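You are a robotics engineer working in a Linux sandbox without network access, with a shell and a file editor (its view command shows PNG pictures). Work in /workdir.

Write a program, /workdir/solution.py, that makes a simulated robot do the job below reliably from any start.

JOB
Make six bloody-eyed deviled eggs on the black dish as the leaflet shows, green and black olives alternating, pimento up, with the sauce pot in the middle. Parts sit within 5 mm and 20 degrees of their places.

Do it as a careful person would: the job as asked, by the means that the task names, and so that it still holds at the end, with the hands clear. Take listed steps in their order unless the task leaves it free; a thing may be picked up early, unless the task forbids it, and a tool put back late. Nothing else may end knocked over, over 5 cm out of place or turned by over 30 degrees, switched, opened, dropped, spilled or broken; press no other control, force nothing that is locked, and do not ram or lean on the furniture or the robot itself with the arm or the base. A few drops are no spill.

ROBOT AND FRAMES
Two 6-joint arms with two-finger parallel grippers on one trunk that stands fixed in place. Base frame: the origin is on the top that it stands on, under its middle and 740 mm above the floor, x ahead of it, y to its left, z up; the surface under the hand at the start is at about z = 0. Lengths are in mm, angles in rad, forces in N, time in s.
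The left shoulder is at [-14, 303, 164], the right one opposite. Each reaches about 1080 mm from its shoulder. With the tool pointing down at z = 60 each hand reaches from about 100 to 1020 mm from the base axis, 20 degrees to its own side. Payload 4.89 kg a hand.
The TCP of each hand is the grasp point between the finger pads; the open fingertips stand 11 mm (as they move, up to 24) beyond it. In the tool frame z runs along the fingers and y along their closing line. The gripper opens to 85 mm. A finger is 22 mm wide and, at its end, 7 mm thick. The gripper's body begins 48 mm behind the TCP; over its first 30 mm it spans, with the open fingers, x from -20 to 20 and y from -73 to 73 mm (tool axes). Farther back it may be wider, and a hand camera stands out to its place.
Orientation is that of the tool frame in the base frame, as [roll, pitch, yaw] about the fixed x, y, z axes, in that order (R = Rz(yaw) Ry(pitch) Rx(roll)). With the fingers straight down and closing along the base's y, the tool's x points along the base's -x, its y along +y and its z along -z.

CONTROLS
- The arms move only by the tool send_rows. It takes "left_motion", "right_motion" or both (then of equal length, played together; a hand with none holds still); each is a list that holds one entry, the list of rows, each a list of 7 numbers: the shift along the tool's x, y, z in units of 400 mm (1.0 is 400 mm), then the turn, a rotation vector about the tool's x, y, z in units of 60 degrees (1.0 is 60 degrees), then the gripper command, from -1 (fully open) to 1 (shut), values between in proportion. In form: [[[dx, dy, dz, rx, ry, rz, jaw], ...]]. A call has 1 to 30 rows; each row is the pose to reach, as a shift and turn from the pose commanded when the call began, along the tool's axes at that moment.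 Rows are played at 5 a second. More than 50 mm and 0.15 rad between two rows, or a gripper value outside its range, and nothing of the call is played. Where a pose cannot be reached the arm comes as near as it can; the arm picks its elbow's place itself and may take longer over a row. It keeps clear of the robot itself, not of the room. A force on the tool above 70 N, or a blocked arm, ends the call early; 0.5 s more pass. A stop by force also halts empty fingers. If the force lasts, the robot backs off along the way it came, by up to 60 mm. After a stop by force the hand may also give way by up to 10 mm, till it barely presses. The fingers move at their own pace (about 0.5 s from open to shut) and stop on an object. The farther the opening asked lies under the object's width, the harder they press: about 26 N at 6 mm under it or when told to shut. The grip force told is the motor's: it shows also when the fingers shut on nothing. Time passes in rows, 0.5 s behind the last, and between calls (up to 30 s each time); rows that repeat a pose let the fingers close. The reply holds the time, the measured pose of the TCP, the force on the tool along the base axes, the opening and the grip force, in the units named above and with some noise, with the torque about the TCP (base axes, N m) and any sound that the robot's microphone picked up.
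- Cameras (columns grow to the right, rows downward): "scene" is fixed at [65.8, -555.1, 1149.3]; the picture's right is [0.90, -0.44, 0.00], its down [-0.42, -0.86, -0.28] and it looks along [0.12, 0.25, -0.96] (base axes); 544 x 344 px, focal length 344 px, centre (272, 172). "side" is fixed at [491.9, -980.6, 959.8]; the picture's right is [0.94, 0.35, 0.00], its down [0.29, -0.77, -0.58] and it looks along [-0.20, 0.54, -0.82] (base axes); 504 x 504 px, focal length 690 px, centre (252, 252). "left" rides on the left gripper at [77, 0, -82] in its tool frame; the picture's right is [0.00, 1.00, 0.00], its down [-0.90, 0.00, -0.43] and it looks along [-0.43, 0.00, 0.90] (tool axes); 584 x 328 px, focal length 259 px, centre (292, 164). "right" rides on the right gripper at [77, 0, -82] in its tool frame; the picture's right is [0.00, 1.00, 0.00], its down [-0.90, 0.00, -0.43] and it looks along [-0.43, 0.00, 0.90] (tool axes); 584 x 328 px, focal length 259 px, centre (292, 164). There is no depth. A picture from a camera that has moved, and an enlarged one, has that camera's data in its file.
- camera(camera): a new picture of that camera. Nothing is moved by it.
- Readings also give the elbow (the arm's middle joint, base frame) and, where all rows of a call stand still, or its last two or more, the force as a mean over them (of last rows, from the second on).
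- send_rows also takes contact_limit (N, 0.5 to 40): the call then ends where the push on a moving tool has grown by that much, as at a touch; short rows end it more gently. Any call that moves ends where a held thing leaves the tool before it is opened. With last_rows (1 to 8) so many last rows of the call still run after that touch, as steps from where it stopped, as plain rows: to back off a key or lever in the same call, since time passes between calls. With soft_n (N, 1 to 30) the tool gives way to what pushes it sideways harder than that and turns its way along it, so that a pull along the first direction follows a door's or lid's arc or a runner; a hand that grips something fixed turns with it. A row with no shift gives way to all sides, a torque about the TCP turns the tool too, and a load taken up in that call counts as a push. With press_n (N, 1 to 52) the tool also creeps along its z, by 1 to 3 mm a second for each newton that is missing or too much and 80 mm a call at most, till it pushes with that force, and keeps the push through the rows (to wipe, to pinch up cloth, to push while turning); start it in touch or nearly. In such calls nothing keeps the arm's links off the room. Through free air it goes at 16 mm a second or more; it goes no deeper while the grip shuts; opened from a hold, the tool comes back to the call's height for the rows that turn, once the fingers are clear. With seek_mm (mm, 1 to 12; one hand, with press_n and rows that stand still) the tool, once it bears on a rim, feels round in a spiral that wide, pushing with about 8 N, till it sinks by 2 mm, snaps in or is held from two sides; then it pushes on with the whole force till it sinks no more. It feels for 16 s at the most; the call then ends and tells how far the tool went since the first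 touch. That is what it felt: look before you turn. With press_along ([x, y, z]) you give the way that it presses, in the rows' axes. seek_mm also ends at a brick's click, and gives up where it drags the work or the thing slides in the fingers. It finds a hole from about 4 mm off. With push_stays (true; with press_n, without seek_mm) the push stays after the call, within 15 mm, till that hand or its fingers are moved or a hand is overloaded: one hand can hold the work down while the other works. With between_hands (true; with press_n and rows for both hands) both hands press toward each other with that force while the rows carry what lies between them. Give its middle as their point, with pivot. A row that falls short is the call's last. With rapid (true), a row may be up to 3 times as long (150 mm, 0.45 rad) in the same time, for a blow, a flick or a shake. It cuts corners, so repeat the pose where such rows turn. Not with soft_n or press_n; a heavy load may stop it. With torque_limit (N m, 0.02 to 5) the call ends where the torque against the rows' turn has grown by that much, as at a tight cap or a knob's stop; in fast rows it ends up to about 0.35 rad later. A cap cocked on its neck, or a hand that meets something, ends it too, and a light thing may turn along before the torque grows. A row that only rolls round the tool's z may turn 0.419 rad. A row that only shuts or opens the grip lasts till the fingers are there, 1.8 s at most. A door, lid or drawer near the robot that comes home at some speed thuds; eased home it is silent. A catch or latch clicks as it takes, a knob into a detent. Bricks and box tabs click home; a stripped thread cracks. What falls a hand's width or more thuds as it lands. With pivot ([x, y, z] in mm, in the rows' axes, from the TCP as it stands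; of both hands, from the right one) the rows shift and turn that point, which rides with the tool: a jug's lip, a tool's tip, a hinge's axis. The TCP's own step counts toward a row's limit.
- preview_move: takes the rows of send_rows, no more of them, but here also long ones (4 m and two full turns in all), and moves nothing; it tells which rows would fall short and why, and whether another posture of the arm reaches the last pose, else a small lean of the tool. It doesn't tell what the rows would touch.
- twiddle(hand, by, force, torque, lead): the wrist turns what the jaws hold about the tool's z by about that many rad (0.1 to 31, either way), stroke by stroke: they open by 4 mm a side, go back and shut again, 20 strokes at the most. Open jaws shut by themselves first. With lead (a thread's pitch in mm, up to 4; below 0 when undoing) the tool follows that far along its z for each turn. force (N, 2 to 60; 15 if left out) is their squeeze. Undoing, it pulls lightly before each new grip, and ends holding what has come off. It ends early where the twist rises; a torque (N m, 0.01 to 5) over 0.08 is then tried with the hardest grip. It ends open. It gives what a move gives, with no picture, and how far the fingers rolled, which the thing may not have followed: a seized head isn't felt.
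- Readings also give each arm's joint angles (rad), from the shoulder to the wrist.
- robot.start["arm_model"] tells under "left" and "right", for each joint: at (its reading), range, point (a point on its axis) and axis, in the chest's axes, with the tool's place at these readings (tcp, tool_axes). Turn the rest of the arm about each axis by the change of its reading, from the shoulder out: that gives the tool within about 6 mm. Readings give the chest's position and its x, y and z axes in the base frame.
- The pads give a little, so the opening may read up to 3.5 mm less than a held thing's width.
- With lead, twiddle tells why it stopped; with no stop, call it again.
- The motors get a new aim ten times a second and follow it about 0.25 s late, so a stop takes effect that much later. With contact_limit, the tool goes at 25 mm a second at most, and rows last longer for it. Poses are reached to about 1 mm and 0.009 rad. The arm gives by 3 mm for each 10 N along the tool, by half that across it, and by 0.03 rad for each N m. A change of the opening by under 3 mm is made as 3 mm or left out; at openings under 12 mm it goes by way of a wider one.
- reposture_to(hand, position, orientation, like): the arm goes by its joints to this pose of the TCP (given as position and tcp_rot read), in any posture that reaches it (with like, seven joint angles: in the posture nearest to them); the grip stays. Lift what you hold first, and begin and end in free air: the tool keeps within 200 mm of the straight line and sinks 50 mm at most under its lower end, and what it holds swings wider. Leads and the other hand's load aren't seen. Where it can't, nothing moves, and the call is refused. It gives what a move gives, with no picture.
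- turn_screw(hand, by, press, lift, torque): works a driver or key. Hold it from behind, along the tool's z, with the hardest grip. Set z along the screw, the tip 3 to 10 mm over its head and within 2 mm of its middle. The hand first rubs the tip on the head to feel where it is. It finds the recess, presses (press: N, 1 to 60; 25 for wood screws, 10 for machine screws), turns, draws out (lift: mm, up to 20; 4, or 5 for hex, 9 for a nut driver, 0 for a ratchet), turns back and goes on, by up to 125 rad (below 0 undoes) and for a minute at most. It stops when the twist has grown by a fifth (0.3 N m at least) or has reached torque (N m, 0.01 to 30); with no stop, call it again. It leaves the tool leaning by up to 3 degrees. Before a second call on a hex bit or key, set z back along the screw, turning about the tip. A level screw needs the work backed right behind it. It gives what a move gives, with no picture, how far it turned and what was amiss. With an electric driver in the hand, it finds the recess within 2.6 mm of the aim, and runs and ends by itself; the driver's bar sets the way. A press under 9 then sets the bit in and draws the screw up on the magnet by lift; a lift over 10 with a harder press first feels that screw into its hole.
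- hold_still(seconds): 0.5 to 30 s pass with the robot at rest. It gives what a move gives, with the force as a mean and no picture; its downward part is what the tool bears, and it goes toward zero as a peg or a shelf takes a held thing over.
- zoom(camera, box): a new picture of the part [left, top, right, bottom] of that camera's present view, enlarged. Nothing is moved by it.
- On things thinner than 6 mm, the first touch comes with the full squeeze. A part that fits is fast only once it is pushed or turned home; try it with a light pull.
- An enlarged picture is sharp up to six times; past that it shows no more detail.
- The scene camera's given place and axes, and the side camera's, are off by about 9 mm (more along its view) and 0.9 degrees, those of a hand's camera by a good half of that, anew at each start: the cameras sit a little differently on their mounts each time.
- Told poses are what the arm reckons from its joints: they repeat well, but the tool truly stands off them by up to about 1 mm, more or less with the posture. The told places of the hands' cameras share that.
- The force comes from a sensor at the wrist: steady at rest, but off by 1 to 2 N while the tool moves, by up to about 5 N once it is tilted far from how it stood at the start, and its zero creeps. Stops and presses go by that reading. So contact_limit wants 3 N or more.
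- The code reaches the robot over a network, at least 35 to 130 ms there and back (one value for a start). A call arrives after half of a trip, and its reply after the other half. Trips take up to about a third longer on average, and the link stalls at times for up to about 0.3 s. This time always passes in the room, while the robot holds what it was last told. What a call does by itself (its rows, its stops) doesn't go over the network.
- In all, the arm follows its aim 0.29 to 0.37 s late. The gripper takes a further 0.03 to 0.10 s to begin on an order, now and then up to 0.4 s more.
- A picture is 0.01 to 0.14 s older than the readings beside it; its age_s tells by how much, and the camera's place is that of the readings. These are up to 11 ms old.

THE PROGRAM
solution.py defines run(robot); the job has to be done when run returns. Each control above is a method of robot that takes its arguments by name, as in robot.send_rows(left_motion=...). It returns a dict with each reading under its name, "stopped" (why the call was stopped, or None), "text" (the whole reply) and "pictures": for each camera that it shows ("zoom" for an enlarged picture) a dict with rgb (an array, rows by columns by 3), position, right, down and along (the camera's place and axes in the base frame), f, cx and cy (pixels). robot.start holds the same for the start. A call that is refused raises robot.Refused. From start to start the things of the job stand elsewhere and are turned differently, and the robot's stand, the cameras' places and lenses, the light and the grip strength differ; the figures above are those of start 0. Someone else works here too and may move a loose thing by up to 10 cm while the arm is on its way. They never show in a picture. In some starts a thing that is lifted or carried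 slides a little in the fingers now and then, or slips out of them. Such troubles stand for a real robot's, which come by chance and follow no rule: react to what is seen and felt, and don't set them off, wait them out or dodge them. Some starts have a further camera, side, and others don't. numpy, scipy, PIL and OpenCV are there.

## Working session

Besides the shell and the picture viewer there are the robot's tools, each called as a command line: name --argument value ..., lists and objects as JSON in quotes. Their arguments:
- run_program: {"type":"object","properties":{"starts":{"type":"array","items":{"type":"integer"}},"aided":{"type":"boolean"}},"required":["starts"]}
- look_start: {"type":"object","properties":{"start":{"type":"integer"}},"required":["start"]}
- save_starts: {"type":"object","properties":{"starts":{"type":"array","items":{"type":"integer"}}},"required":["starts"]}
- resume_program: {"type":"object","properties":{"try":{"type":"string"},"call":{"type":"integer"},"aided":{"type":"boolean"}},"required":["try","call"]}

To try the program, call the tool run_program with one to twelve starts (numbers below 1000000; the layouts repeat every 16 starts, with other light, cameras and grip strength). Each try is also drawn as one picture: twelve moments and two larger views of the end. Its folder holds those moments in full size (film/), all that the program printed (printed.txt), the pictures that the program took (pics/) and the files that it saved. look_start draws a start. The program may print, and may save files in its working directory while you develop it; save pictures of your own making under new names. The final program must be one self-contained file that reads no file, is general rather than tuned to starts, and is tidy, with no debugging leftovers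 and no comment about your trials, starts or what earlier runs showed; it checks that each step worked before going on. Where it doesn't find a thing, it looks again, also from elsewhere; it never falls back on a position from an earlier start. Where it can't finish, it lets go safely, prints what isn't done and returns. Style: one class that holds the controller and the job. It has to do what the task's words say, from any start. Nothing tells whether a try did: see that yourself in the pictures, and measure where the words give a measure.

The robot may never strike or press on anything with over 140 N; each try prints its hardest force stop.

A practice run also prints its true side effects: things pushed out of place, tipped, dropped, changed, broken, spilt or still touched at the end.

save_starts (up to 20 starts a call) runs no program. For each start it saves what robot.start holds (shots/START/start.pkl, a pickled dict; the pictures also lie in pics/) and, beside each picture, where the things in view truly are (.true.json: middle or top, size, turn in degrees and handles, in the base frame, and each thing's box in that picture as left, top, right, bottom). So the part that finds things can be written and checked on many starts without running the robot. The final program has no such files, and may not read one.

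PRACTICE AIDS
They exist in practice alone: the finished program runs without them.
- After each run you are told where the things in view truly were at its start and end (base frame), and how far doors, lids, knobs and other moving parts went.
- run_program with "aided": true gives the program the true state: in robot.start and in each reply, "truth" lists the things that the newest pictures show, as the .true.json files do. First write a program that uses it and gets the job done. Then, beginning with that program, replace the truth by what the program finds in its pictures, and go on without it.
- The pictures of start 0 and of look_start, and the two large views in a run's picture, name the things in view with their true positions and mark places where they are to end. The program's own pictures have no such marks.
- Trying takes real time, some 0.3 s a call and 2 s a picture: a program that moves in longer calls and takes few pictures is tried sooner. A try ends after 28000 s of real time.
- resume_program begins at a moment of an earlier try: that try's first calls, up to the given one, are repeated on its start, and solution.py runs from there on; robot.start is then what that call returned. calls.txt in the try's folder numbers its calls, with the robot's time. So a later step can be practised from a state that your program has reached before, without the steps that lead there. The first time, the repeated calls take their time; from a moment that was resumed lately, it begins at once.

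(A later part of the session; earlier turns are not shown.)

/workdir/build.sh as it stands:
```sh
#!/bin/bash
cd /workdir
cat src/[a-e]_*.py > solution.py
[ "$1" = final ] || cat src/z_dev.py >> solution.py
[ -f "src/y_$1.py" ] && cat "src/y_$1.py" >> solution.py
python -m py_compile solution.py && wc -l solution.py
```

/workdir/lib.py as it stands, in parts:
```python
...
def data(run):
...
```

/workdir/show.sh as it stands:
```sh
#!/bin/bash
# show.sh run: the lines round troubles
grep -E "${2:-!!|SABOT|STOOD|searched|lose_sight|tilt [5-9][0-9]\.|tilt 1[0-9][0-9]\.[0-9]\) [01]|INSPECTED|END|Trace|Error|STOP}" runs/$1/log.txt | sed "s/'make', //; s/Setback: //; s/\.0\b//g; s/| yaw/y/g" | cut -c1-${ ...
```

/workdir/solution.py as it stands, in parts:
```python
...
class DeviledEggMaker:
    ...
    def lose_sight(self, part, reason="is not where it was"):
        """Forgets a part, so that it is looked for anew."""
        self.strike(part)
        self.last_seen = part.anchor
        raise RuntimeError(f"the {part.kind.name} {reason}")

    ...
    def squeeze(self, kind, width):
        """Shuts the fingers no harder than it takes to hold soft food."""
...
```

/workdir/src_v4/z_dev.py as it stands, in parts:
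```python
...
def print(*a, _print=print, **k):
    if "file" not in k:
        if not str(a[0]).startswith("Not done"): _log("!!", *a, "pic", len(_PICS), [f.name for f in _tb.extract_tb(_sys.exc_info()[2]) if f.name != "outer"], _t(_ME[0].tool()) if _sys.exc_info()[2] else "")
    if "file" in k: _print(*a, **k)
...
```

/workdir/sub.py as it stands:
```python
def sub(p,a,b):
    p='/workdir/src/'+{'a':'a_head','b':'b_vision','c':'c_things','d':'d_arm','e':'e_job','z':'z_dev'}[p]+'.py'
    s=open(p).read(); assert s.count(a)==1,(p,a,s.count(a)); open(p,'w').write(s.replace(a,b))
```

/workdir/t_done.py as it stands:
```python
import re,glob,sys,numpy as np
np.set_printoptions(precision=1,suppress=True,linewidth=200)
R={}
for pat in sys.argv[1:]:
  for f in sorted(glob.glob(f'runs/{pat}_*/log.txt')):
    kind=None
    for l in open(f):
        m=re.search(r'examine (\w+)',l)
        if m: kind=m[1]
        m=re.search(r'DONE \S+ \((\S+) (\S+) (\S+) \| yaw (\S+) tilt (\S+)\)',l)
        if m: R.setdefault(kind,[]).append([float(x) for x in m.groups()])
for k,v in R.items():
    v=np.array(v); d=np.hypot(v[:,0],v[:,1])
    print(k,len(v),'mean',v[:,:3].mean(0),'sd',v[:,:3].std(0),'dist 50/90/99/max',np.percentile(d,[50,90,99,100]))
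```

run_program --starts '[411,412,413,415,420,423,426,403]' --aided true

```text
start 411: the program ran to its end; ended at 728 s after 533 calls; force stops 0; side effects: none; picture: runs/031_start411/film.png
truly, at the start (base frame, mm): deviled egg dish middle [321.0, -403.0, 8.0], turned 175.0 degrees; dyed egg half middle [268.0, -107.0, 19.0], turned -154.0 degrees; yolk ball middle [229.0, -576.0, 15.0], turned -95.0 degrees; green olive middle [334.0, -591.0, 11.0], turned -95.0 degrees; dyed egg half middle [370.0, -228.0, 19.0], turned 7.0 degrees; yolk ball middle [224.0, -638.0, 15.0], turned -95.0 degrees; black olive middle [330.0, -647.0, 11.0], turned -95.0 degrees; yolk ball middle [219.0, -700.0, 15.0], turned -95.0 degrees; green olive middle [371.0, -706.0, 11.0], turned -95.0 degrees; dyed egg half middle [352.0, -144.0, 19.0], turned 135.0 degrees; yolk ball middle [287.0, -581.0, 15.0], turned -95.0 degrees; black olive middle [325.0, -702.0, 11.0], turned -95.0 degrees; dyed egg half middle [449.0, -100.0, 19.0], turned -21.0 degrees; yolk ball middle [282.0, -643.0, 15.0], turned -95.0 degrees; green olive middle [375.0, -650.0, 11.0], turned -95.0 degrees; dyed egg half middle [470.0, -215.0, 19.0], turned -16.0 degrees
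truly, at the end (base frame, mm): deviled egg dish middle [321.0, -403.0, 8.0], turned 175.0 degrees; dyed egg half middle [282.0, -459.0, 18.0], turned 56.0 degrees; yolk ball middle [253.0, -397.0, 30.0], turned -70.0 degrees; green olive middle [281.0, -458.0, 44.0], turned -22.0 degrees; dyed egg half middle [292.0, -341.0, 18.0], turned -65.0 degrees; yolk ball middle [282.0, -459.0, 30.0], turned -56.0 degrees; black olive middle [253.0, -398.0, 44.0], turned -41.0 degrees; dyed egg half middle [253.0, -397.0, 18.0], turned -5.0 degrees; yolk ball middle [360.0, -347.0, 30.0], turned -28.0 degrees; green olive middle [388.0, -409.0, 44.0], turned -52.0 degrees; dyed egg half middle [388.0, -409.0, 18.0], turned -6.0 degrees; yolk ball middle [292.0, -341.0, 30.0], turned -39.0 degrees; black olive middle [359.0, -347.0, 44.0], turned -8.0 degrees; dyed egg half middle [360.0, -347.0, 18.0], turned -124.0 degrees; yolk ball middle [350.0, -466.0, 30.0], turned 6.0 degrees; green olive middle [292.0, -340.0, 44.0], turned -115.0 degrees
placed 19 setbacks 0

start 412: the program ran to its end; ended at 802 s after 575 calls; force stops 0; side effects: none; picture: runs/031_start412/film.png
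truly, at the start (base frame, mm): deviled egg dish middle [380.0, -259.0, 8.0], turned -92.0 degrees; dyed egg half middle [399.0, 44.0, 19.0], turned 106.0 degrees; yolk ball middle [237.0, -439.0, 15.0], turned -84.0 degrees; green olive middle [343.0, -435.0, 11.0], turned -84.0 degrees; dyed egg half middle [304.0, 57.0, 19.0], turned -153.0 degrees; yolk ball middle [243.0, -501.0, 15.0], turned -84.0 degrees; black olive middle [348.0, -491.0, 11.0], turned -84.0 degrees; dyed egg half middle [200.0, -203.0, 10.0], turned -116.0 degrees; yolk ball middle [249.0, -563.0, 15.0], turned -84.0 degrees; green olive middle [400.0, -542.0, 11.0], turned -84.0 degrees; dyed egg half middle [323.0, -30.0, 19.0], turned 87.0 degrees; yolk ball middle [294.0, -434.0, 15.0], turned -84.0 degrees; black olive middle [354.0, -546.0, 11.0], turned -84.0 degrees; dyed egg half middle [615.0, 17.0, 10.0], turned 119.0 degrees; yolk ball middle [301.0, -495.0, 15.0], turned -84.0 degrees; green olive middle [394.0, -486.0, 11.0], turned -84.0 degrees
truly, at the end (base frame, mm): deviled egg dish middle [380.0, -259.0, 8.0], turned -92.0 degrees; dyed egg half middle [382.0, -191.0, 18.0], turned 89.0 degrees; yolk ball middle [319.0, -293.0, 30.0], turned -55.0 degrees; green olive middle [321.0, -222.0, 44.0], turned -11.0 degrees; dyed egg half middle [321.0, -223.0, 18.0], turned 149.0 degrees; yolk ball middle [321.0, -223.0, 30.0], turned -10.0 degrees; black olive middle [318.0, -293.0, 44.0], turned -56.0 degrees; dyed egg half middle [378.0, -328.0, 18.0], turned -92.0 degrees; yolk ball middle [382.0, -191.0, 30.0], turned -40.0 degrees; green olive middle [440.0, -227.0, 44.0], turned -44.0 degrees; dyed egg half middle [319.0, -293.0, 18.0], turned 29.0 degrees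; yolk ball middle [378.0, -328.0, 31.0], turned -130.0 degrees; black olive middle [381.0, -191.0, 44.0], turned -11.0 degrees; dyed egg half middle [439.0, -228.0, 18.0], turned 28.0 degrees; yolk ball middle [437.0, -296.0, 31.0], turned 47.0 degrees; green olive middle [379.0, -327.0, 44.0], turned -58.0 degrees
placed 19 setbacks 1

start 413: the program ran to its end; ended at 786 s after 552 calls; force stops 0; side effects: none; picture: runs/031_start413/film.png
truly, at the start (base frame, mm): deviled egg dish middle [324.0, -311.0, 8.0], turned -88.0 degrees; dyed egg half middle [129.0, -20.0, 10.0], turned 38.0 degrees; yolk ball middle [290.0, -494.0, 15.0], turned -85.0 degrees; green olive middle [396.0, -491.0, 11.0], turned -85.0 degrees; dyed egg half middle [474.0, -153.0, 19.0], turned -168.0 degrees; yolk ball middle [295.0, -556.0, 15.0], turned -85.0 degrees; black olive middle [401.0, -547.0, 11.0], turned -85.0 degrees; dyed egg half middle [70.0, -209.0, 10.0], turned 53.0 degrees; yolk ball middle [300.0, -618.0, 15.0], turned -85.0 degrees; green olive middle [451.0, -598.0, 11.0], turned -85.0 degrees; dyed egg half middle [268.0, -107.0, 19.0], turned 140.0 degrees; yolk ball middle [347.0, -489.0, 15.0], turned -85.0 degrees; black olive middle [406.0, -602.0, 11.0], turned -85.0 degrees; dyed egg half middle [493.0, 10.0, 10.0], turned -82.0 degrees; yolk ball middle [353.0, -551.0, 15.0], turned -85.0 degrees; green olive middle [446.0, -543.0, 11.0], turned -85.0 degrees
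truly, at the end (base frame, mm): deviled egg dish middle [324.0, -311.0, 8.0], turned -88.0 degrees; dyed egg half middle [382.0, -275.0, 18.0], turned 32.0 degrees; yolk ball middle [267.0, -347.0, 30.0], turned -85.0 degrees; green olive middle [267.0, -347.0, 44.0], turned -40.0 degrees; dyed egg half middle [323.0, -243.0, 18.0], turned 92.0 degrees; yolk ball middle [264.0, -279.0, 30.0], turned 67.0 degrees; black olive middle [263.0, -280.0, 44.0], turned -40.0 degrees; dyed egg half middle [384.0, -343.0, 18.0], turned -28.0 degrees; yolk ball middle [323.0, -243.0, 30.0], turned -23.0 degrees; green olive middle [384.0, -344.0, 44.0], turned -7.0 degrees; dyed egg half middle [264.0, -279.0, 18.0], turned 152.0 degrees; yolk ball middle [327.0, -379.0, 30.0], turned -69.0 degrees; black olive middle [382.0, -274.0, 44.0], turned -38.0 degrees; dyed egg half middle [267.0, -347.0, 18.0], turned -148.0 degrees; yolk ball middle [384.0, -343.0, 30.0], turned -37.0 degrees; green olive middle [324.0, -244.0, 44.0], turned 5.0 degrees
placed 19 setbacks 0

start 415: the program ran to its end; ended at 750 s after 550 calls; force stops 0; side effects: none; picture: runs/031_start415/film.png
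truly, at the start (base frame, mm): deviled egg dish middle [260.0, -351.0, 8.0], turned -86.0 degrees; dyed egg half middle [364.0, -34.0, 14.0], turned -41.0 degrees; yolk ball middle [229.0, -547.0, 15.0], turned -89.0 degrees; green olive middle [335.0, -551.0, 11.0], turned -89.0 degrees; dyed egg half middle [449.0, -434.0, 10.0], turned -61.0 degrees; yolk ball middle [230.0, -609.0, 15.0], turned -89.0 degrees; black olive middle [336.0, -607.0, 11.0], turned -89.0 degrees; dyed egg half middle [328.0, -179.0, 19.0], turned 3.0 degrees; yolk ball middle [232.0, -671.0, 15.0], turned -89.0 degrees; green olive middle [384.0, -662.0, 11.0], turned -89.0 degrees; dyed egg half middle [446.0, -330.0, 10.0], turned -117.0 degrees; yolk ball middle [287.0, -546.0, 15.0], turned -89.0 degrees; black olive middle [338.0, -663.0, 11.0], turned -89.0 degrees; dyed egg half middle [177.0, -95.0, 10.0], turned -168.0 degrees; yolk ball middle [288.0, -608.0, 15.0], turned -89.0 degrees; green olive middle [382.0, -606.0, 11.0], turned -89.0 degrees
truly, at the end (base frame, mm): deviled egg dish middle [260.0, -351.0, 8.0], turned -86.0 degrees; dyed egg half middle [316.0, -313.0, 18.0], turned -147.0 degrees; yolk ball middle [203.0, -389.0, 31.0], turned -70.0 degrees; green olive middle [202.0, -387.0, 44.0], turned -41.0 degrees; dyed egg half middle [265.0, -419.0, 18.0], turned -86.0 degrees; yolk ball middle [198.0, -320.0, 30.0], turned 7.0 degrees; black olive middle [197.0, -321.0, 44.0], turned -40.0 degrees; dyed egg half middle [198.0, -320.0, 18.0], turned -27.0 degrees; yolk ball middle [321.0, -382.0, 31.0], turned -40.0 degrees; green olive middle [321.0, -382.0, 44.0], turned -55.0 degrees; dyed egg half middle [321.0, -382.0, 18.0], turned 154.0 degrees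; yolk ball middle [265.0, -419.0, 31.0], turned -41.0 degrees; black olive middle [316.0, -313.0, 44.0], turned -27.0 degrees; dyed egg half middle [203.0, -389.0, 18.0], turned -147.0 degrees; yolk ball middle [255.0, -283.0, 30.0], turned -25.0 degrees; green olive middle [255.0, -283.0, 44.0], turned 3.0 degrees
placed 19 setbacks 0

start 420: the program ran to its end; ended at 774 s after 558 calls; force stops 0; side effects: none; picture: runs/031_start420/film.png
truly, at the start (base frame, mm): deviled egg dish middle [341.0, -346.0, 8.0], turned -88.0 degrees; dyed egg half middle [92.0, -147.0, 10.0], turned -176.0 degrees; yolk ball middle [87.0, -544.0, 15.0], turned -89.0 degrees; green olive middle [193.0, -548.0, 11.0], turned -89.0 degrees; dyed egg half middle [74.0, -224.0, 10.0], turned -23.0 degrees; yolk ball middle [89.0, -606.0, 15.0], turned -89.0 degrees; black olive middle [195.0, -604.0, 11.0], turned -89.0 degrees; dyed egg half middle [122.0, -31.0, 10.0], turned -56.0 degrees; yolk ball middle [90.0, -668.0, 15.0], turned -89.0 degrees; green olive middle [242.0, -659.0, 11.0], turned -89.0 degrees; dyed egg half middle [411.0, -87.0, 19.0], turned -160.0 degrees; yolk ball middle [145.0, -543.0, 15.0], turned -89.0 degrees; black olive middle [196.0, -660.0, 11.0], turned -89.0 degrees; dyed egg half middle [302.0, -66.0, 19.0], turned 66.0 degrees; yolk ball middle [147.0, -605.0, 15.0], turned -89.0 degrees; green olive middle [241.0, -603.0, 11.0], turned -89.0 degrees
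truly, at the end (base frame, mm): deviled egg dish middle [341.0, -346.0, 8.0], turned -88.0 degrees; dyed egg half middle [346.0, -415.0, 18.0], turned 93.0 degrees; yolk ball middle [285.0, -382.0, 31.0], turned -12.0 degrees; green olive middle [285.0, -383.0, 44.0], turned -46.0 degrees; dyed egg half middle [339.0, -278.0, 18.0], turned -88.0 degrees; yolk ball middle [345.0, -415.0, 30.0], turned -58.0 degrees; black olive middle [344.0, -416.0, 44.0], turned -26.0 degrees; dyed egg half middle [403.0, -378.0, 18.0], turned 150.0 degrees; yolk ball middle [403.0, -378.0, 30.0], turned -38.0 degrees; green olive middle [404.0, -379.0, 44.0], turned -116.0 degrees; dyed egg half middle [399.0, -310.0, 18.0], turned -148.0 degrees; yolk ball middle [282.0, -315.0, 31.0], turned -11.0 degrees; black olive middle [398.0, -311.0, 44.0], turned -11.0 degrees; dyed egg half middle [285.0, -382.0, 18.0], turned 32.0 degrees; yolk ball middle [339.0, -278.0, 30.0], turned 4.0 degrees; green olive middle [337.0, -278.0, 44.0], turned -28.0 degrees
placed 19 setbacks 1

start 423: the program ran to its end; ended at 843 s after 607 calls; force stops 0; side effects: none; picture: runs/031_start423/film.png
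truly, at the start (base frame, mm): deviled egg dish middle [339.0, -117.0, 8.0], turned -93.0 degrees; dyed egg half middle [373.0, 89.0, 19.0], turned -154.0 degrees; yolk ball middle [219.0, -293.0, 15.0], turned -87.0 degrees; green olive middle [326.0, -293.0, 11.0], turned -87.0 degrees; dyed egg half middle [157.0, -176.0, 10.0], turned 149.0 degrees; yolk ball middle [222.0, -355.0, 15.0], turned -87.0 degrees; black olive middle [328.0, -349.0, 11.0], turned -87.0 degrees; dyed egg half middle [441.0, 203.0, 12.0], turned 11.0 degrees; yolk ball middle [226.0, -417.0, 15.0], turned -87.0 degrees; green olive middle [377.0, -403.0, 11.0], turned -87.0 degrees; dyed egg half middle [135.0, 128.0, 10.0], turned 119.0 degrees; yolk ball middle [277.0, -290.0, 15.0], turned -87.0 degrees; black olive middle [331.0, -405.0, 11.0], turned -87.0 degrees; dyed egg half middle [279.0, 59.0, 19.0], turned 138.0 degrees; yolk ball middle [280.0, -352.0, 15.0], turned -87.0 degrees; green olive middle [374.0, -347.0, 11.0], turned -87.0 degrees
truly, at the end (base frame, mm): deviled egg dish middle [339.0, -117.0, 8.0], turned -93.0 degrees; dyed egg half middle [279.0, -147.0, 18.0], turned -154.0 degrees; yolk ball middle [283.0, -80.0, 30.0], turned -41.0 degrees; green olive middle [337.0, -184.0, 44.0], turned -62.0 degrees; dyed egg half middle [396.0, -154.0, 18.0], turned -33.0 degrees; yolk ball middle [336.0, -186.0, 30.0], turned 136.0 degrees; black olive middle [396.0, -154.0, 44.0], turned -61.0 degrees; dyed egg half middle [283.0, -80.0, 18.0], turned -35.0 degrees; yolk ball middle [279.0, -147.0, 31.0], turned -46.0 degrees; green olive middle [283.0, -80.0, 44.0], turned -31.0 degrees; dyed egg half middle [343.0, -49.0, 18.0], turned 87.0 degrees;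 yolk ball middle [400.0, -87.0, 30.0], turned 2.0 degrees; black olive middle [279.0, -147.0, 44.0], turned -30.0 degrees; dyed egg half middle [336.0, -186.0, 18.0], turned 86.0 degrees; yolk ball middle [343.0, -49.0, 30.0], turned -26.0 degrees; green olive middle [400.0, -88.0, 44.0], turned 0.0 degrees
placed 19 setbacks 2

start 426: the program ran to its end; ended at 872 s after 595 calls; force stops 0; side effects: none; picture: runs/031_start426/film.png
truly, at the start (base frame, mm): deviled egg dish middle [347.0, -109.0, 8.0], turned -90.0 degrees; dyed egg half middle [224.0, 184.0, 14.0], turned -76.0 degrees; yolk ball middle [223.0, -280.0, 15.0], turned -88.0 degrees; green olive middle [329.0, -282.0, 11.0], turned -88.0 degrees; dyed egg half middle [176.0, -155.0, 10.0], turned 17.0 degrees; yolk ball middle [226.0, -342.0, 15.0], turned -88.0 degrees; black olive middle [332.0, -338.0, 11.0], turned -88.0 degrees; dyed egg half middle [134.0, -31.0, 10.0], turned -59.0 degrees; yolk ball middle [228.0, -404.0, 15.0], turned -88.0 degrees; green olive middle [380.0, -392.0, 11.0], turned -88.0 degrees; dyed egg half middle [315.0, 57.0, 19.0], turned -78.0 degrees; yolk ball middle [281.0, -278.0, 15.0], turned -88.0 degrees; black olive middle [334.0, -394.0, 11.0], turned -88.0 degrees; dyed egg half middle [385.0, 205.0, 19.0], turned -128.0 degrees; yolk ball middle [284.0, -340.0, 15.0], turned -88.0 degrees; green olive middle [378.0, -336.0, 11.0], turned -88.0 degrees
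truly, at the end (base frame, mm): deviled egg dish middle [347.0, -109.0, 8.0], turned -90.0 degrees; dyed egg half middle [347.0, -40.0, 18.0], turned -90.0 degrees; yolk ball middle [288.0, -75.0, 30.0], turned -54.0 degrees; green olive middle [287.0, -144.0, 44.0], turned -42.0 degrees; dyed egg half middle [288.0, -75.0, 18.0], turned -31.0 degrees; yolk ball middle [346.0, -177.0, 31.0], turned 138.0 degrees; black olive middle [288.0, -74.0, 44.0], turned -44.0 degrees; dyed egg half middle [405.0, -75.0, 18.0], turned -150.0 degrees; yolk ball middle [287.0, -143.0, 31.0], turned -44.0 degrees; green olive middle [407.0, -143.0, 44.0], turned -59.0 degrees; dyed egg half middle [347.0, -177.0, 18.0], turned -91.0 degrees; yolk ball middle [405.0, -75.0, 30.0], turned -72.0 degrees; black olive middle [347.0, -176.0, 44.0], turned -12.0 degrees; dyed egg half middle [287.0, -143.0, 18.0], turned -150.0 degrees; yolk ball middle [347.0, -40.0, 31.0], turned 32.0 degrees; green olive middle [348.0, -40.0, 44.0], turned -44.0 degrees
placed 19 setbacks 2

start 403: the program ran to its end; ended at 787 s after 585 calls; force stops 0; side effects: none; picture: runs/031_start403/film.png
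truly, at the start (base frame, mm): deviled egg dish middle [297.0, -159.0, 8.0], turned -90.0 degrees; dyed egg half middle [402.0, 114.0, 19.0], turned -27.0 degrees; yolk ball middle [188.0, -341.0, 15.0], turned -85.0 degrees; green olive middle [294.0, -337.0, 11.0], turned -85.0 degrees; dyed egg half middle [93.0, -205.0, 10.0], turned 154.0 degrees; yolk ball middle [194.0, -403.0, 15.0], turned -85.0 degrees; black olive middle [299.0, -393.0, 11.0], turned -85.0 degrees; dyed egg half middle [315.0, 141.0, 19.0], turned -106.0 degrees; yolk ball middle [200.0, -465.0, 15.0], turned -85.0 degrees; green olive middle [350.0, -444.0, 11.0], turned -85.0 degrees; dyed egg half middle [301.0, -10.0, 19.0], turned -4.0 degrees; yolk ball middle [246.0, -336.0, 15.0], turned -85.0 degrees; black olive middle [304.0, -449.0, 11.0], turned -85.0 degrees; dyed egg half middle [10.0, -105.0, 10.0], turned 170.0 degrees; yolk ball middle [251.0, -397.0, 15.0], turned -85.0 degrees; green olive middle [345.0, -389.0, 11.0], turned -85.0 degrees
truly, at the end (base frame, mm): deviled egg dish middle [297.0, -159.0, 8.0], turned -90.0 degrees; dyed egg half middle [297.0, -227.0, 18.0], turned -90.0 degrees; yolk ball middle [239.0, -125.0, 30.0], turned -87.0 degrees; green olive middle [238.0, -193.0, 44.0], turned -57.0 degrees; dyed egg half middle [297.0, -91.0, 18.0], turned 90.0 degrees; yolk ball middle [238.0, -193.0, 30.0], turned -26.0 degrees; black olive middle [297.0, -227.0, 44.0], turned -39.0 degrees; dyed egg half middle [356.0, -125.0, 18.0], turned -150.0 degrees; yolk ball middle [297.0, -227.0, 30.0], turned -57.0 degrees; green olive middle [298.0, -92.0, 44.0], turned -44.0 degrees; dyed egg half middle [238.0, -193.0, 18.0], turned 30.0 degrees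; yolk ball middle [356.0, -125.0, 30.0], turned -68.0 degrees; black olive middle [239.0, -125.0, 44.0], turned -11.0 degrees; dyed egg half middle [356.0, -193.0, 18.0], turned 152.0 degrees; yolk ball middle [356.0, -193.0, 30.0], turned -39.0 degrees; green olive middle [357.0, -194.0, 44.0], turned -57.0 degrees
placed 19 setbacks 1
```

```bash
cd /workdir; for s in 412 420 423 426 403; do echo == $s; ./show.sh 031_start$s '!!|searched|lose_|END' 180; done; python t_done.py 031
```

```text
== 412
[327]   lose_sight (614.5 18.5 20 y 120 tilt 0) 0.04   TRUE ? pic 81
[327] !! the egg half is not where it was pic 81 ['fill', 'pick', 'lose_sight'] (612.9 18.1 78.4 y -60 tilt 18)
[338.8] searched (614.3 17.9 20.3 y 120 tilt 180) missing [0, 0, 0, 0] last [('egg half', '', '(573.6 86.4 19.1 y 123 tilt 0)')] pic 85
[802.2] END cpu 107 rss 272
== 420
[332]   lose_sight (412.3 -88 27.8 y 20 tilt 0) 0.07   TRUE ? pic 83
[332] !! the egg half is not where it was pic 83 ['fill', 'pick', 'lose_sight'] (411.9 -87.5 84.2 y 95 tilt 9)
[339.3] searched (411.8 -87.9 28 y 20 tilt 180) missing [0, 0, 0, 0] last [('egg half', '', '(361.8 -77.6 28 y 13 tilt 0)')] pic 87
[774.5] END cpu 107 rss 274
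== 423
[251.7] !! the fingers found no egg half pic 59 ['fill', 'pick', 'squeeze'] (281.9 219.6 30.3 y 86 tilt 9)
[361.1]   lose_sight (297.4 208.9 37.7 y 3 tilt 0) 0.04   TRUE ? pic 87
[361.1] !! the egg half is not where it was pic 87 ['fill', 'examine', 'lose_sight'] (307.6 256.4 93.9 y 36 tilt 12)
[371.4] searched (282 219.1 19.2 y -4 tilt 180) missing [0, 0, 0, 0] last [('egg half', '', '(207.5 219.8 18.4 y 8 tilt 0)')] pic 91
[842.9] END cpu 127 rss 273
== 426
[242]   lose_hold (174.2 -155.2 75.7 y 16 tilt 0) stopped in row 4 (right hand): the held thing left the tool; the commanded pose is now the measured one 39.1 0.1
[242] !! the egg half slipped out pic 59 ['fill', 'pick', 'rise', 'play', 'lose_hold'] (174.2 -155.2 75.7 y 16 tilt 0)
[250] searched (174.2 -155.2 75.7 y 16 tilt 0) missing [0, 0, 0, 0] last [('egg half', '', '(174.5 -156.3 19.7 y 13 tilt 0)')] pic 63
[502.5]   lose_hold (222.3 -281 83.6 y 30 tilt 9) stopped in row 4 (right hand): the held thing left the tool; the commanded pose is now the measured one 26.5 0
[502.5] !! the yolk slipped out pic 116 ['fill', 'pick', 'rise', 'play', 'lose_hold'] (222.3 -281 83.6 y 30 tilt 9)
[510.4] searched (222.3 -281 83.6 y 30 tilt 9) missing [0, 0, 0, 0] last [('yolk', '', '(223 -281.8 26.8 y 0 tilt 0)')] pic 120
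[871.8] END cpu 127 rss 273
== 403
[196.8]   lose_sight (402.8 113.2 28.3 y 153 tilt 0) 0.08   TRUE ? pic 51
[196.8] !! the egg half is not where it was pic 51 ['fill', 'pick', 'lose_sight'] (402.4 113.8 85 y -27 tilt 0)
[204.1] searched (402.7 113.6 28.2 y 153 tilt 180) missing [0, 0, 0, 0] last [('egg half', '', '(361.1 62.2 28.2 y 147 tilt 0)')] pic 55
[787.1] END cpu 111 rss 273
egg 48 mean [0.  0.1 0.6] sd [0.6 0.5 0.3] dist 50/90/99/max [0.5 1.3 1.7 1.8]
yolk 48 mean [-0.1  0.2  0.4] sd [0.8 0.6 0.3] dist 50/90/99/max [0.8 1.4 2.2 2.3]
olive 48 mean [-0.1  0.2  0.5] sd [1.1 1.  0.4] dist 50/90/99/max [1.1 2.3 2.7 2.8]
sauce 8 mean [-0.5 -0.1  0.9] sd [1.  0.7 0.6] dist 50/90/99/max [1.  2.3 2.3 2.3]
```

```bash
cd /workdir && cat > t_x.py <<'EOF'
from lib import *
from PIL import Image
ims=[]
for run,i in (('031_start423',58),('030_start328',122)):
    D=data(run); p=D['pics'][i]; print(p['by'],p['time']); ims.append(cv2.resize(np.asarray(p['rgb']),(584,328)))
Image.fromarray(np.hstack(ims)).save('view/a.png')
EOF
python t_x.py; awk -F'[][]' '$2>225 && $2<265' runs/031_start423/log.txt | cut -c1-160
```

```text
['fill', 'pick'] 233.7
['fill', 'pick'] 483.6
[251.7] !! Setback: the fingers found no egg half pic 59 ['make', 'fill', 'pick', 'squeeze'] (281.9 219.6 30.3 | yaw 86 tilt 9)
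[260.9] examine egg half  (441.0 205.2 20.7 | yaw 12 tilt 20.6) 0.90   TRUE err [ 0.  -1.3 -0.7] yaw 11.0 tilt 19 dyed  pic 63
[260.9]   grip (441.0 208.5 29.6 | yaw 102 tilt 21) w 55.0 cost 0.30 0.0 0
```

View /workdir/view/a.png

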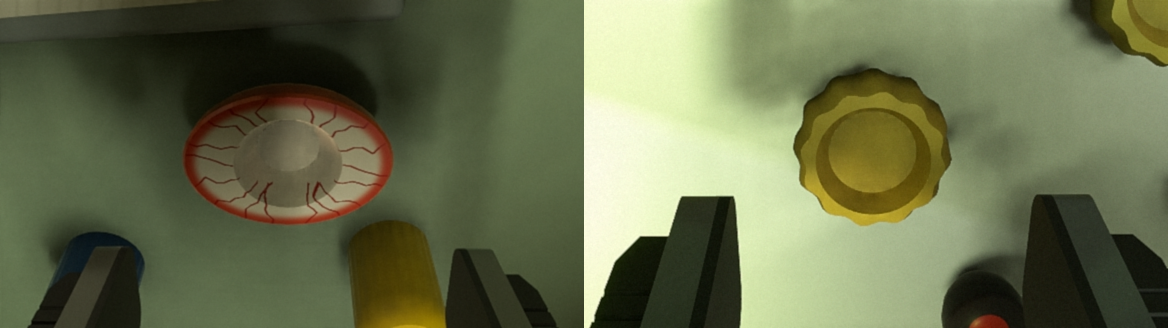

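```bash
cd /workdir && cat > ed1.py <<'EOF'
from sub import sub
sub('e', "        self.squeeze(kind, grip.width)\n", "        self.squeeze(part, grip.width)\n")
sub('e', "    def squeeze(self, kind, width):", "    def squeeze(self, part, width):")
sub('e', "        opening = width - kind.squeeze\n", "        opening = width - part.kind.squeeze\n")
sub('e', '''        raise RuntimeError(f"the fingers found no {kind.name}")''', '''        self.lose_sight(part, "was not between the fingers")''')
EOF
PYTHONPATH=. python ed1.py && ./build.sh final && python lint.py && cp solution.py final_v1.py && grep -nE "open\(|print\(|truth|pickle|import |#" solution.py | cut -c1-130 | head -60; md5sum solution.py
```

```text
1538 solution.py
undefined set()
6:import contextlib
7:import functools
8:import itertools
9:from collections import namedtuple
10:from types import SimpleNamespace
12:import cv2
13:import numpy as np
14:from scipy import ndimage
15:from scipy.optimize import least_squares
16:from scipy.spatial import cKDTree
17:from scipy.spatial.transform import Rotation
22:# ---------------------------------------------------------------------------- poses
96:# ---------------------------------------------------------------------------- pictures
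100:# The channels in which things show, from the logarithms of red / green, of green / blue and of light.
164:# An outline is an edge of a thing: its points, its outward normals, the colour channel that shows
165:# it, the sign of the step outwards (0: either), and the slopes of the line of sight towards the
166:# normal between which it can be seen. Without normals it is the silhouette of a convex body, and its
167:# limit is the height down to which it stands free when upright.
287:# A pattern is a thing's colour seen from above: the channel, the half axes of ovals on which it is
288:# high and of those on which it is low, the least contrast between them, and the cell of the search.
462:# ---------------------------------------------------------------------------- the things
475:# size: length, width and height. patterns: how it shows upright, then how it shows otherwise.
476:# least: the agreement that tells it from chance.
477:# rise: how far its top stands over that of what it sits in. The pads bear on it at contact below its
478:# top, their lowest corner reaches depth below it, and they shut by squeeze more than its width.
563:# ---------------------------------------------------------------------------- the right arm
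575:# What the robot keeps its distance from, as rows of balls (the middle and the radius of each):
576:# the camera mast with the upper part of the parked left arm, and the right arm's own base.
581:# Points on the mast's foot and on the plate over it.
714:    def in_the_open(tool, z):
723:        yield [start, over(start, z), in_the_open(start, z), in_the_open(goal, z), over(goal, z), goal]
725:        yield [start, in_the_open(start, z), in_the_open(goal, z), goal]
786:# ---------------------------------------------------------------------------- the job
792:# From where the table is surveyed: the TCP, the yaw and the lean.
799:# From where the camera is calibrated: distance, yaw from the bearing, lean and the aim's side.
844:    # ------------------------------------------------------------------------ what is known
897:    # ------------------------------------------------------------------------ moving
982:    # ------------------------------------------------------------------------ looking
1255:    # ------------------------------------------------------------------------ planning
1328:    # ------------------------------------------------------------------------ handling
1529:                print("Setback:", trouble)
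1534:                print("Not done: a place lacks its", f"{place.colour} {place.kind.name}".strip())
ad9385ed5b886de7ce06681a70ca047e  solution.py
```

run_program --starts '[5008,5009,5010,5011,5012,5013,5014,5015]'

```text
start 5008: the program ran to its end; ended at 793 s after 537 calls; force stops 0; side effects: none; picture: runs/032_start5008/film.png
truly, at the start (base frame, mm): deviled egg dish middle [373.0, -308.0, 8.0], turned -91.0 degrees; dyed egg half middle [109.0, -264.0, 10.0], turned -135.0 degrees; yolk ball middle [215.0, -488.0, 15.0], turned -86.0 degrees; green olive middle [321.0, -487.0, 11.0], turned -86.0 degrees; dyed egg half middle [100.0, -88.0, 10.0], turned 77.0 degrees; yolk ball middle [219.0, -550.0, 15.0], turned -86.0 degrees; black olive middle [325.0, -543.0, 11.0], turned -86.0 degrees; dyed egg half middle [232.0, -134.0, 19.0], turned 114.0 degrees; yolk ball middle [223.0, -612.0, 15.0], turned -86.0 degrees; green olive middle [375.0, -596.0, 11.0], turned -86.0 degrees; dyed egg half middle [319.0, -127.0, 19.0], turned 124.0 degrees; yolk ball middle [273.0, -484.0, 15.0], turned -86.0 degrees; black olive middle [329.0, -599.0, 11.0], turned -86.0 degrees; dyed egg half middle [528.0, -71.0, 10.0], turned -88.0 degrees; yolk ball middle [277.0, -546.0, 15.0], turned -86.0 degrees; green olive middle [371.0, -540.0, 11.0], turned -86.0 degrees
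truly, at the end (base frame, mm): deviled egg dish middle [373.0, -308.0, 8.0], turned -91.0 degrees; dyed egg half middle [431.0, -275.0, 18.0], turned 29.0 degrees; yolk ball middle [314.0, -341.0, 31.0], turned -43.0 degrees; green olive middle [314.0, -341.0, 44.0], turned -60.0 degrees; dyed egg half middle [432.0, -343.0, 18.0], turned -31.0 degrees; yolk ball middle [315.0, -273.0, 30.0], turned -27.0 degrees; black olive middle [315.0, -274.0, 44.0], turned 17.0 degrees; dyed egg half middle [314.0, -341.0, 18.0], turned 28.0 degrees; yolk ball middle [432.0, -343.0, 30.0], turned 19.0 degrees; green olive middle [433.0, -343.0, 44.0], turned -41.0 degrees; dyed egg half middle [315.0, -273.0, 18.0], turned -32.0 degrees; yolk ball middle [371.0, -376.0, 30.0], turned -41.0 degrees; black olive middle [372.0, -376.0, 44.0], turned -56.0 degrees; dyed egg half middle [374.0, -239.0, 18.0], turned -91.0 degrees; yolk ball middle [374.0, -239.0, 30.0], turned 2.0 degrees; green olive middle [374.0, -240.0, 44.0], turned 33.0 degrees

start 5009: the program ran to its end; ended at 733 s after 544 calls; force stops 0; side effects: none; picture: runs/032_start5009/film.png
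truly, at the start (base frame, mm): deviled egg dish middle [362.0, -116.0, 8.0], turned -95.0 degrees; dyed egg half middle [322.0, 109.0, 19.0], turned 46.0 degrees; yolk ball middle [192.0, -294.0, 15.0], turned -87.0 degrees; green olive middle [298.0, -294.0, 11.0], turned -87.0 degrees; dyed egg half middle [177.0, -202.0, 10.0], turned -31.0 degrees; yolk ball middle [195.0, -356.0, 15.0], turned -87.0 degrees; black olive middle [301.0, -350.0, 11.0], turned -87.0 degrees; dyed egg half middle [606.0, 139.0, 10.0], turned -36.0 degrees; yolk ball middle [199.0, -417.0, 15.0], turned -87.0 degrees; green olive middle [350.0, -403.0, 11.0], turned -87.0 degrees; dyed egg half middle [157.0, -43.0, 10.0], turned -10.0 degrees; yolk ball middle [250.0, -290.0, 15.0], turned -87.0 degrees; black olive middle [304.0, -406.0, 11.0], turned -87.0 degrees; dyed egg half middle [451.0, 105.0, 19.0], turned 78.0 degrees; yolk ball middle [253.0, -352.0, 15.0], turned -87.0 degrees; green olive middle [347.0, -347.0, 11.0], turned -87.0 degrees
truly, at the end (base frame, mm): deviled egg dish middle [362.0, -116.0, 8.0], turned -95.0 degrees; dyed egg half middle [424.0, -86.0, 18.0], turned 27.0 degrees; yolk ball middle [306.0, -75.0, 31.0], turned -76.0 degrees; green olive middle [355.0, -184.0, 44.0], turned -107.0 degrees; dyed egg half middle [417.0, -154.0, 18.0], turned -35.0 degrees; yolk ball middle [356.0, -183.0, 30.0], turned -77.0 degrees; black olive middle [417.0, -154.0, 44.0], turned 27.0 degrees; dyed egg half middle [368.0, -47.0, 18.0], turned 84.0 degrees; yolk ball middle [299.0, -144.0, 30.0], turned -34.0 degrees; green olive middle [306.0, -75.0, 44.0], turned -32.0 degrees; dyed egg half middle [356.0, -183.0, 18.0], turned -96.0 degrees; yolk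 ball middle [424.0, -86.0, 30.0], turned -62.0 degrees; black olive middle [300.0, -143.0, 44.0], turned -32.0 degrees; dyed egg half middle [299.0, -144.0, 18.0], turned 25.0 degrees; yolk ball middle [368.0, -47.0, 31.0], turned -18.0 degrees; green olive middle [424.0, -86.0, 44.0], turned -49.0 degrees

start 5010: the program ran to its end; ended at 767 s after 551 calls; force stops 0; side effects: none; picture: runs/032_start5010/film.png
truly, at the start (base frame, mm): deviled egg dish middle [286.0, -174.0, 8.0], turned -91.0 degrees; dyed egg half middle [229.0, 55.0, 19.0], turned 54.0 degrees; yolk ball middle [203.0, -343.0, 15.0], turned -88.0 degrees; green olive middle [309.0, -345.0, 11.0], turned -88.0 degrees; dyed egg half middle [394.0, 11.0, 19.0], turned 92.0 degrees; yolk ball middle [205.0, -405.0, 15.0], turned -88.0 degrees; black olive middle [311.0, -401.0, 11.0], turned -88.0 degrees; dyed egg half middle [325.0, 95.0, 19.0], turned 23.0 degrees; yolk ball middle [207.0, -467.0, 15.0], turned -88.0 degrees; green olive middle [359.0, -455.0, 11.0], turned -88.0 degrees; dyed egg half middle [56.0, -116.0, 10.0], turned -102.0 degrees; yolk ball middle [261.0, -341.0, 15.0], turned -88.0 degrees; black olive middle [313.0, -457.0, 11.0], turned -88.0 degrees; dyed egg half middle [111.0, -19.0, 10.0], turned 0.0 degrees; yolk ball middle [263.0, -403.0, 15.0], turned -88.0 degrees; green olive middle [357.0, -399.0, 11.0], turned -88.0 degrees
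truly, at the end (base frame, mm): deviled egg dish middle [286.0, -174.0, 8.0], turned -91.0 degrees; dyed egg half middle [346.0, -209.0, 18.0], turned -31.0 degrees; yolk ball middle [229.0, -140.0, 31.0], turned -73.0 degrees; green olive middle [227.0, -209.0, 44.0], turned -59.0 degrees; dyed egg half middle [229.0, -140.0, 18.0], turned -31.0 degrees; yolk ball middle [227.0, -208.0, 31.0], turned -45.0 degrees; black olive middle [285.0, -244.0, 44.0], turned 17.0 degrees; dyed egg half middle [286.0, -243.0, 18.0], turned 89.0 degrees; yolk ball middle [286.0, -243.0, 30.0], turned -61.0 degrees; green olive middle [287.0, -110.0, 44.0], turned -17.0 degrees; dyed egg half middle [227.0, -208.0, 18.0], turned -151.0 degrees; yolk ball middle [346.0, -141.0, 30.0], turned -61.0 degrees; black olive middle [229.0, -141.0, 44.0], turned 93.0 degrees; dyed egg half middle [288.0, -107.0, 18.0], turned -91.0 degrees; yolk ball middle [346.0, -209.0, 30.0], turned -42.0 degrees; green olive middle [347.0, -209.0, 44.0], turned -88.0 degrees

start 5011: the program ran to its end; ended at 792 s after 566 calls; force stops 0; side effects: none; picture: runs/032_start5011/film.png
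truly, at the start (base frame, mm): deviled egg dish middle [297.0, -159.0, 8.0], turned -90.0 degrees; dyed egg half middle [402.0, 114.0, 19.0], turned -27.0 degrees; yolk ball middle [188.0, -341.0, 15.0], turned -85.0 degrees; green olive middle [294.0, -337.0, 11.0], turned -85.0 degrees; dyed egg half middle [93.0, -205.0, 10.0], turned 154.0 degrees; yolk ball middle [194.0, -403.0, 15.0], turned -85.0 degrees; black olive middle [299.0, -393.0, 11.0], turned -85.0 degrees; dyed egg half middle [315.0, 141.0, 19.0], turned -106.0 degrees; yolk ball middle [199.0, -465.0, 15.0], turned -85.0 degrees; green olive middle [350.0, -444.0, 11.0], turned -85.0 degrees; dyed egg half middle [301.0, -10.0, 19.0], turned -4.0 degrees; yolk ball middle [245.0, -336.0, 15.0], turned -85.0 degrees; black olive middle [304.0, -449.0, 11.0], turned -85.0 degrees; dyed egg half middle [10.0, -105.0, 10.0], turned 170.0 degrees; yolk ball middle [251.0, -397.0, 15.0], turned -85.0 degrees; green olive middle [345.0, -389.0, 11.0], turned -85.0 degrees
truly, at the end (base frame, mm): deviled egg dish middle [297.0, -159.0, 8.0], turned -90.0 degrees; dyed egg half middle [357.0, -193.0, 18.0], turned -30.0 degrees; yolk ball middle [238.0, -125.0, 30.0], turned -55.0 degrees; green olive middle [238.0, -193.0, 44.0], turned 21.0 degrees; dyed egg half middle [297.0, -91.0, 18.0], turned 89.0 degrees; yolk ball middle [238.0, -193.0, 30.0], turned -26.0 degrees; black olive middle [297.0, -226.0, 44.0], turned -10.0 degrees; dyed egg half middle [238.0, -193.0, 18.0], turned -149.0 degrees; yolk ball middle [296.0, -227.0, 30.0], turned -39.0 degrees; green olive middle [298.0, -90.0, 44.0], turned -11.0 degrees; dyed egg half middle [296.0, -227.0, 18.0], turned 90.0 degrees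; yolk ball middle [356.0, -124.0, 30.0], turned -40.0 degrees; black olive middle [238.0, -125.0, 44.0], turned -41.0 degrees; dyed egg half middle [356.0, -124.0, 18.0], turned -151.0 degrees; yolk ball middle [357.0, -193.0, 30.0], turned -30.0 degrees; green olive middle [357.0, -194.0, 44.0], turned -39.0 degrees
Setback: the yolk was not between the fingers

start 5012: the program ran to its end; ended at 787 s after 556 calls; force stops 0; side effects: none; picture: runs/032_start5012/film.png
truly, at the start (base frame, mm): deviled egg dish middle [341.0, -346.0, 8.0], turned -88.0 degrees; yolk ball middle [87.0, -544.0, 15.0], turned -89.0 degrees; green olive middle [193.0, -548.0, 11.0], turned -89.0 degrees; yolk ball middle [89.0, -606.0, 15.0], turned -89.0 degrees; black olive middle [195.0, -604.0, 11.0], turned -89.0 degrees; dyed egg half middle [122.0, -31.0, 10.0], turned -56.0 degrees; yolk ball middle [90.0, -668.0, 15.0], turned -89.0 degrees; green olive middle [242.0, -659.0, 11.0], turned -89.0 degrees; dyed egg half middle [411.0, -87.0, 19.0], turned -160.0 degrees; yolk ball middle [145.0, -543.0, 15.0], turned -89.0 degrees; black olive middle [196.0, -660.0, 11.0], turned -89.0 degrees; dyed egg half middle [302.0, -66.0, 19.0], turned 66.0 degrees; yolk ball middle [147.0, -605.0, 15.0], turned -89.0 degrees; green olive middle [241.0, -603.0, 11.0], turned -89.0 degrees; dyed egg half middle [424.0, -181.0, 19.0], turned -113.0 degrees; yolk ball middle [148.0, -667.0, 15.0], turned -89.0 degrees
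truly, at the end (base frame, mm): deviled egg dish middle [341.0, -346.0, 8.0], turned -88.0 degrees; dyed egg half middle [281.0, -315.0, 18.0], turned 153.0 degrees; yolk ball middle [284.0, -383.0, 31.0], turned -11.0 degrees; green olive middle [283.0, -384.0, 44.0], turned -56.0 degrees; dyed egg half middle [397.0, -310.0, 18.0], turned 33.0 degrees; yolk ball middle [345.0, -415.0, 30.0], turned 4.0 degrees; black olive middle [345.0, -415.0, 44.0], turned -26.0 degrees; dyed egg half middle [403.0, -379.0, 18.0], turned 151.0 degrees; yolk ball middle [403.0, -379.0, 30.0], turned 4.0 degrees; green olive middle [402.0, -379.0, 44.0], turned -43.0 degrees; dyed egg half middle [345.0, -415.0, 18.0], turned 95.0 degrees; yolk ball middle [281.0, -315.0, 31.0], turned -11.0 degrees; black olive middle [398.0, -311.0, 44.0], turned -42.0 degrees; dyed egg half middle [339.0, -279.0, 18.0], turned 93.0 degrees; yolk ball middle [339.0, -279.0, 31.0], turned -71.0 degrees; green olive middle [340.0, -279.0, 44.0], turned -28.0 degrees
Setback: the egg half is not where it was

start 5013: the program ran to its end; ended at 801 s after 548 calls; force stops 0; side effects: none; picture: runs/032_start5013/film.png
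truly, at the start (base frame, mm): deviled egg dish middle [341.0, -159.0, 8.0], turned 180.0 degrees; dyed egg half middle [495.0, 149.0, 10.0], turned -152.0 degrees; yolk ball middle [185.0, -329.0, 15.0], turned -89.0 degrees; green olive middle [291.0, -333.0, 11.0], turned -89.0 degrees; dyed egg half middle [118.0, -27.0, 10.0], turned -64.0 degrees; yolk ball middle [186.0, -391.0, 15.0], turned -89.0 degrees; black olive middle [292.0, -389.0, 11.0], turned -89.0 degrees; dyed egg half middle [177.0, -204.0, 10.0], turned 7.0 degrees; yolk ball middle [187.0, -453.0, 15.0], turned -89.0 degrees; green olive middle [339.0, -444.0, 11.0], turned -89.0 degrees; dyed egg half middle [114.0, -121.0, 10.0], turned 26.0 degrees; yolk ball middle [243.0, -328.0, 15.0], turned -89.0 degrees; black olive middle [293.0, -445.0, 11.0], turned -89.0 degrees; dyed egg half middle [319.0, 145.0, 19.0], turned 33.0 degrees; yolk ball middle [244.0, -390.0, 15.0], turned -89.0 degrees; green olive middle [338.0, -388.0, 11.0], turned -89.0 degrees
truly, at the end (base frame, mm): deviled egg dish middle [341.0, -159.0, 8.0], turned 180.0 degrees; dyed egg half middle [374.0, -219.0, 18.0], turned -59.0 degrees; yolk ball middle [374.0, -219.0, 30.0], turned -120.0 degrees; green olive middle [308.0, -220.0, 44.0], turned -1.0 degrees; dyed egg half middle [409.0, -159.0, 18.0], turned -180.0 degrees; yolk ball middle [307.0, -218.0, 30.0], turned 60.0 degrees; black olive middle [274.0, -160.0, 44.0], turned -29.0 degrees; dyed egg half middle [308.0, -100.0, 18.0], turned 119.0 degrees; yolk ball middle [274.0, -159.0, 31.0], turned -14.0 degrees; green olive middle [408.0, -160.0, 44.0], turned -30.0 degrees; dyed egg half middle [307.0, -218.0, 18.0], turned 59.0 degrees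; yolk ball middle [376.0, -101.0, 30.0], turned -60.0 degrees; black olive middle [373.0, -220.0, 44.0], turned -45.0 degrees; dyed egg half middle [274.0, -159.0, 18.0], turned 0.0 degrees; yolk ball middle [308.0, -100.0, 30.0], turned -30.0 degrees; green olive middle [308.0, -101.0, 44.0], turned -29.0 degrees

start 5014: the program ran to its end; ended at 732 s after 534 calls; force stops 0; side effects: none; picture: runs/032_start5014/film.png
truly, at the start (base frame, mm): deviled egg dish middle [264.0, -367.0, 8.0], turned -92.0 degrees; dyed egg half middle [221.0, -56.0, 19.0], turned 18.0 degrees; yolk ball middle [189.0, -534.0, 15.0], turned -90.0 degrees; green olive middle [295.0, -540.0, 11.0], turned -90.0 degrees; dyed egg half middle [90.0, -153.0, 10.0], turned -144.0 degrees; yolk ball middle [189.0, -596.0, 15.0], turned -90.0 degrees; black olive middle [295.0, -596.0, 11.0], turned -90.0 degrees; dyed egg half middle [336.0, -50.0, 19.0], turned 13.0 degrees; yolk ball middle [189.0, -658.0, 15.0], turned -90.0 degrees; green olive middle [341.0, -652.0, 11.0], turned -90.0 degrees; dyed egg half middle [221.0, -154.0, 19.0], turned -83.0 degrees; yolk ball middle [247.0, -534.0, 15.0], turned -90.0 degrees; black olive middle [295.0, -652.0, 11.0], turned -90.0 degrees; dyed egg half middle [436.0, -80.0, 19.0], turned -35.0 degrees; yolk ball middle [247.0, -596.0, 15.0], turned -90.0 degrees; green olive middle [341.0, -596.0, 11.0], turned -90.0 degrees
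truly, at the end (base frame, mm): deviled egg dish middle [264.0, -367.0, 8.0], turned -92.0 degrees; dyed egg half middle [261.0, -434.0, 18.0], turned -91.0 degrees; yolk ball middle [204.0, -398.0, 31.0], turned -77.0 degrees; green olive middle [206.0, -331.0, 44.0], turned -46.0 degrees; dyed egg half middle [206.0, -330.0, 18.0], turned 149.0 degrees; yolk ball middle [206.0, -330.0, 30.0], turned -2.0 degrees; black olive middle [204.0, -398.0, 44.0], turned -33.0 degrees; dyed egg half middle [322.0, -403.0, 18.0], turned -33.0 degrees; yolk ball middle [322.0, -403.0, 30.0], turned -3.0 degrees; green olive middle [325.0, -336.0, 44.0], turned -32.0 degrees; dyed egg half middle [204.0, -398.0, 18.0], turned -152.0 degrees; yolk ball middle [261.0, -434.0, 30.0], turned -62.0 degrees; black olive middle [321.0, -404.0, 44.0], turned -47.0 degrees; dyed egg half middle [323.0, -335.0, 18.0], turned 28.0 degrees; yolk ball middle [267.0, -298.0, 31.0], turned -31.0 degrees; green olive middle [261.0, -435.0, 44.0], turned -48.0 degrees

start 5015: the program ran to its end; ended at 794 s after 556 calls; force stops 0; side effects: none; picture: runs/032_start5015/film.png
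truly, at the start (base frame, mm): deviled egg dish middle [339.0, -117.0, 8.0], turned -93.0 degrees; dyed egg half middle [373.0, 89.0, 19.0], turned -154.0 degrees; yolk ball middle [219.0, -293.0, 15.0], turned -87.0 degrees; green olive middle [326.0, -293.0, 11.0], turned -87.0 degrees; yolk ball middle [223.0, -355.0, 15.0], turned -87.0 degrees; black olive middle [328.0, -349.0, 11.0], turned -87.0 degrees; dyed egg half middle [441.0, 203.0, 12.0], turned 11.0 degrees; yolk ball middle [226.0, -417.0, 15.0], turned -87.0 degrees; green olive middle [377.0, -403.0, 11.0], turned -87.0 degrees; dyed egg half middle [135.0, 128.0, 10.0], turned 119.0 degrees; yolk ball middle [277.0, -290.0, 15.0], turned -87.0 degrees; black olive middle [331.0, -405.0, 11.0], turned -87.0 degrees; dyed egg half middle [279.0, 59.0, 19.0], turned 138.0 degrees; yolk ball middle [280.0, -352.0, 15.0], turned -87.0 degrees; green olive middle [374.0, -347.0, 11.0], turned -87.0 degrees; dyed egg half middle [282.0, 220.0, 10.0], turned -4.0 degrees
truly, at the end (base frame, mm): deviled egg dish middle [339.0, -117.0, 8.0], turned -93.0 degrees; dyed egg half middle [278.0, -148.0, 18.0], turned -154.0 degrees; yolk ball middle [282.0, -80.0, 30.0], turned -73.0 degrees; green olive middle [336.0, -186.0, 44.0], turned -63.0 degrees; dyed egg half middle [335.0, -185.0, 18.0], turned 86.0 degrees; yolk ball middle [335.0, -185.0, 30.0], turned -90.0 degrees; black olive middle [396.0, -155.0, 44.0], turned -32.0 degrees; dyed egg half middle [344.0, -49.0, 18.0], turned -92.0 degrees; yolk ball middle [278.0, -148.0, 30.0], turned -75.0 degrees; green olive middle [282.0, -81.0, 44.0], turned -30.0 degrees; dyed egg half middle [396.0, -154.0, 18.0], turned 147.0 degrees; yolk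 ball middle [400.0, -86.0, 31.0], turned -1.0 degrees; black olive middle [278.0, -149.0, 44.0], turned -29.0 degrees; dyed egg half middle [400.0, -86.0, 18.0], turned 27.0 degrees; yolk ball middle [344.0, -49.0, 31.0], turned 15.0 degrees; green olive middle [401.0, -86.0, 44.0], turned -48.0 degrees
Setback: the egg half is not where it was
```

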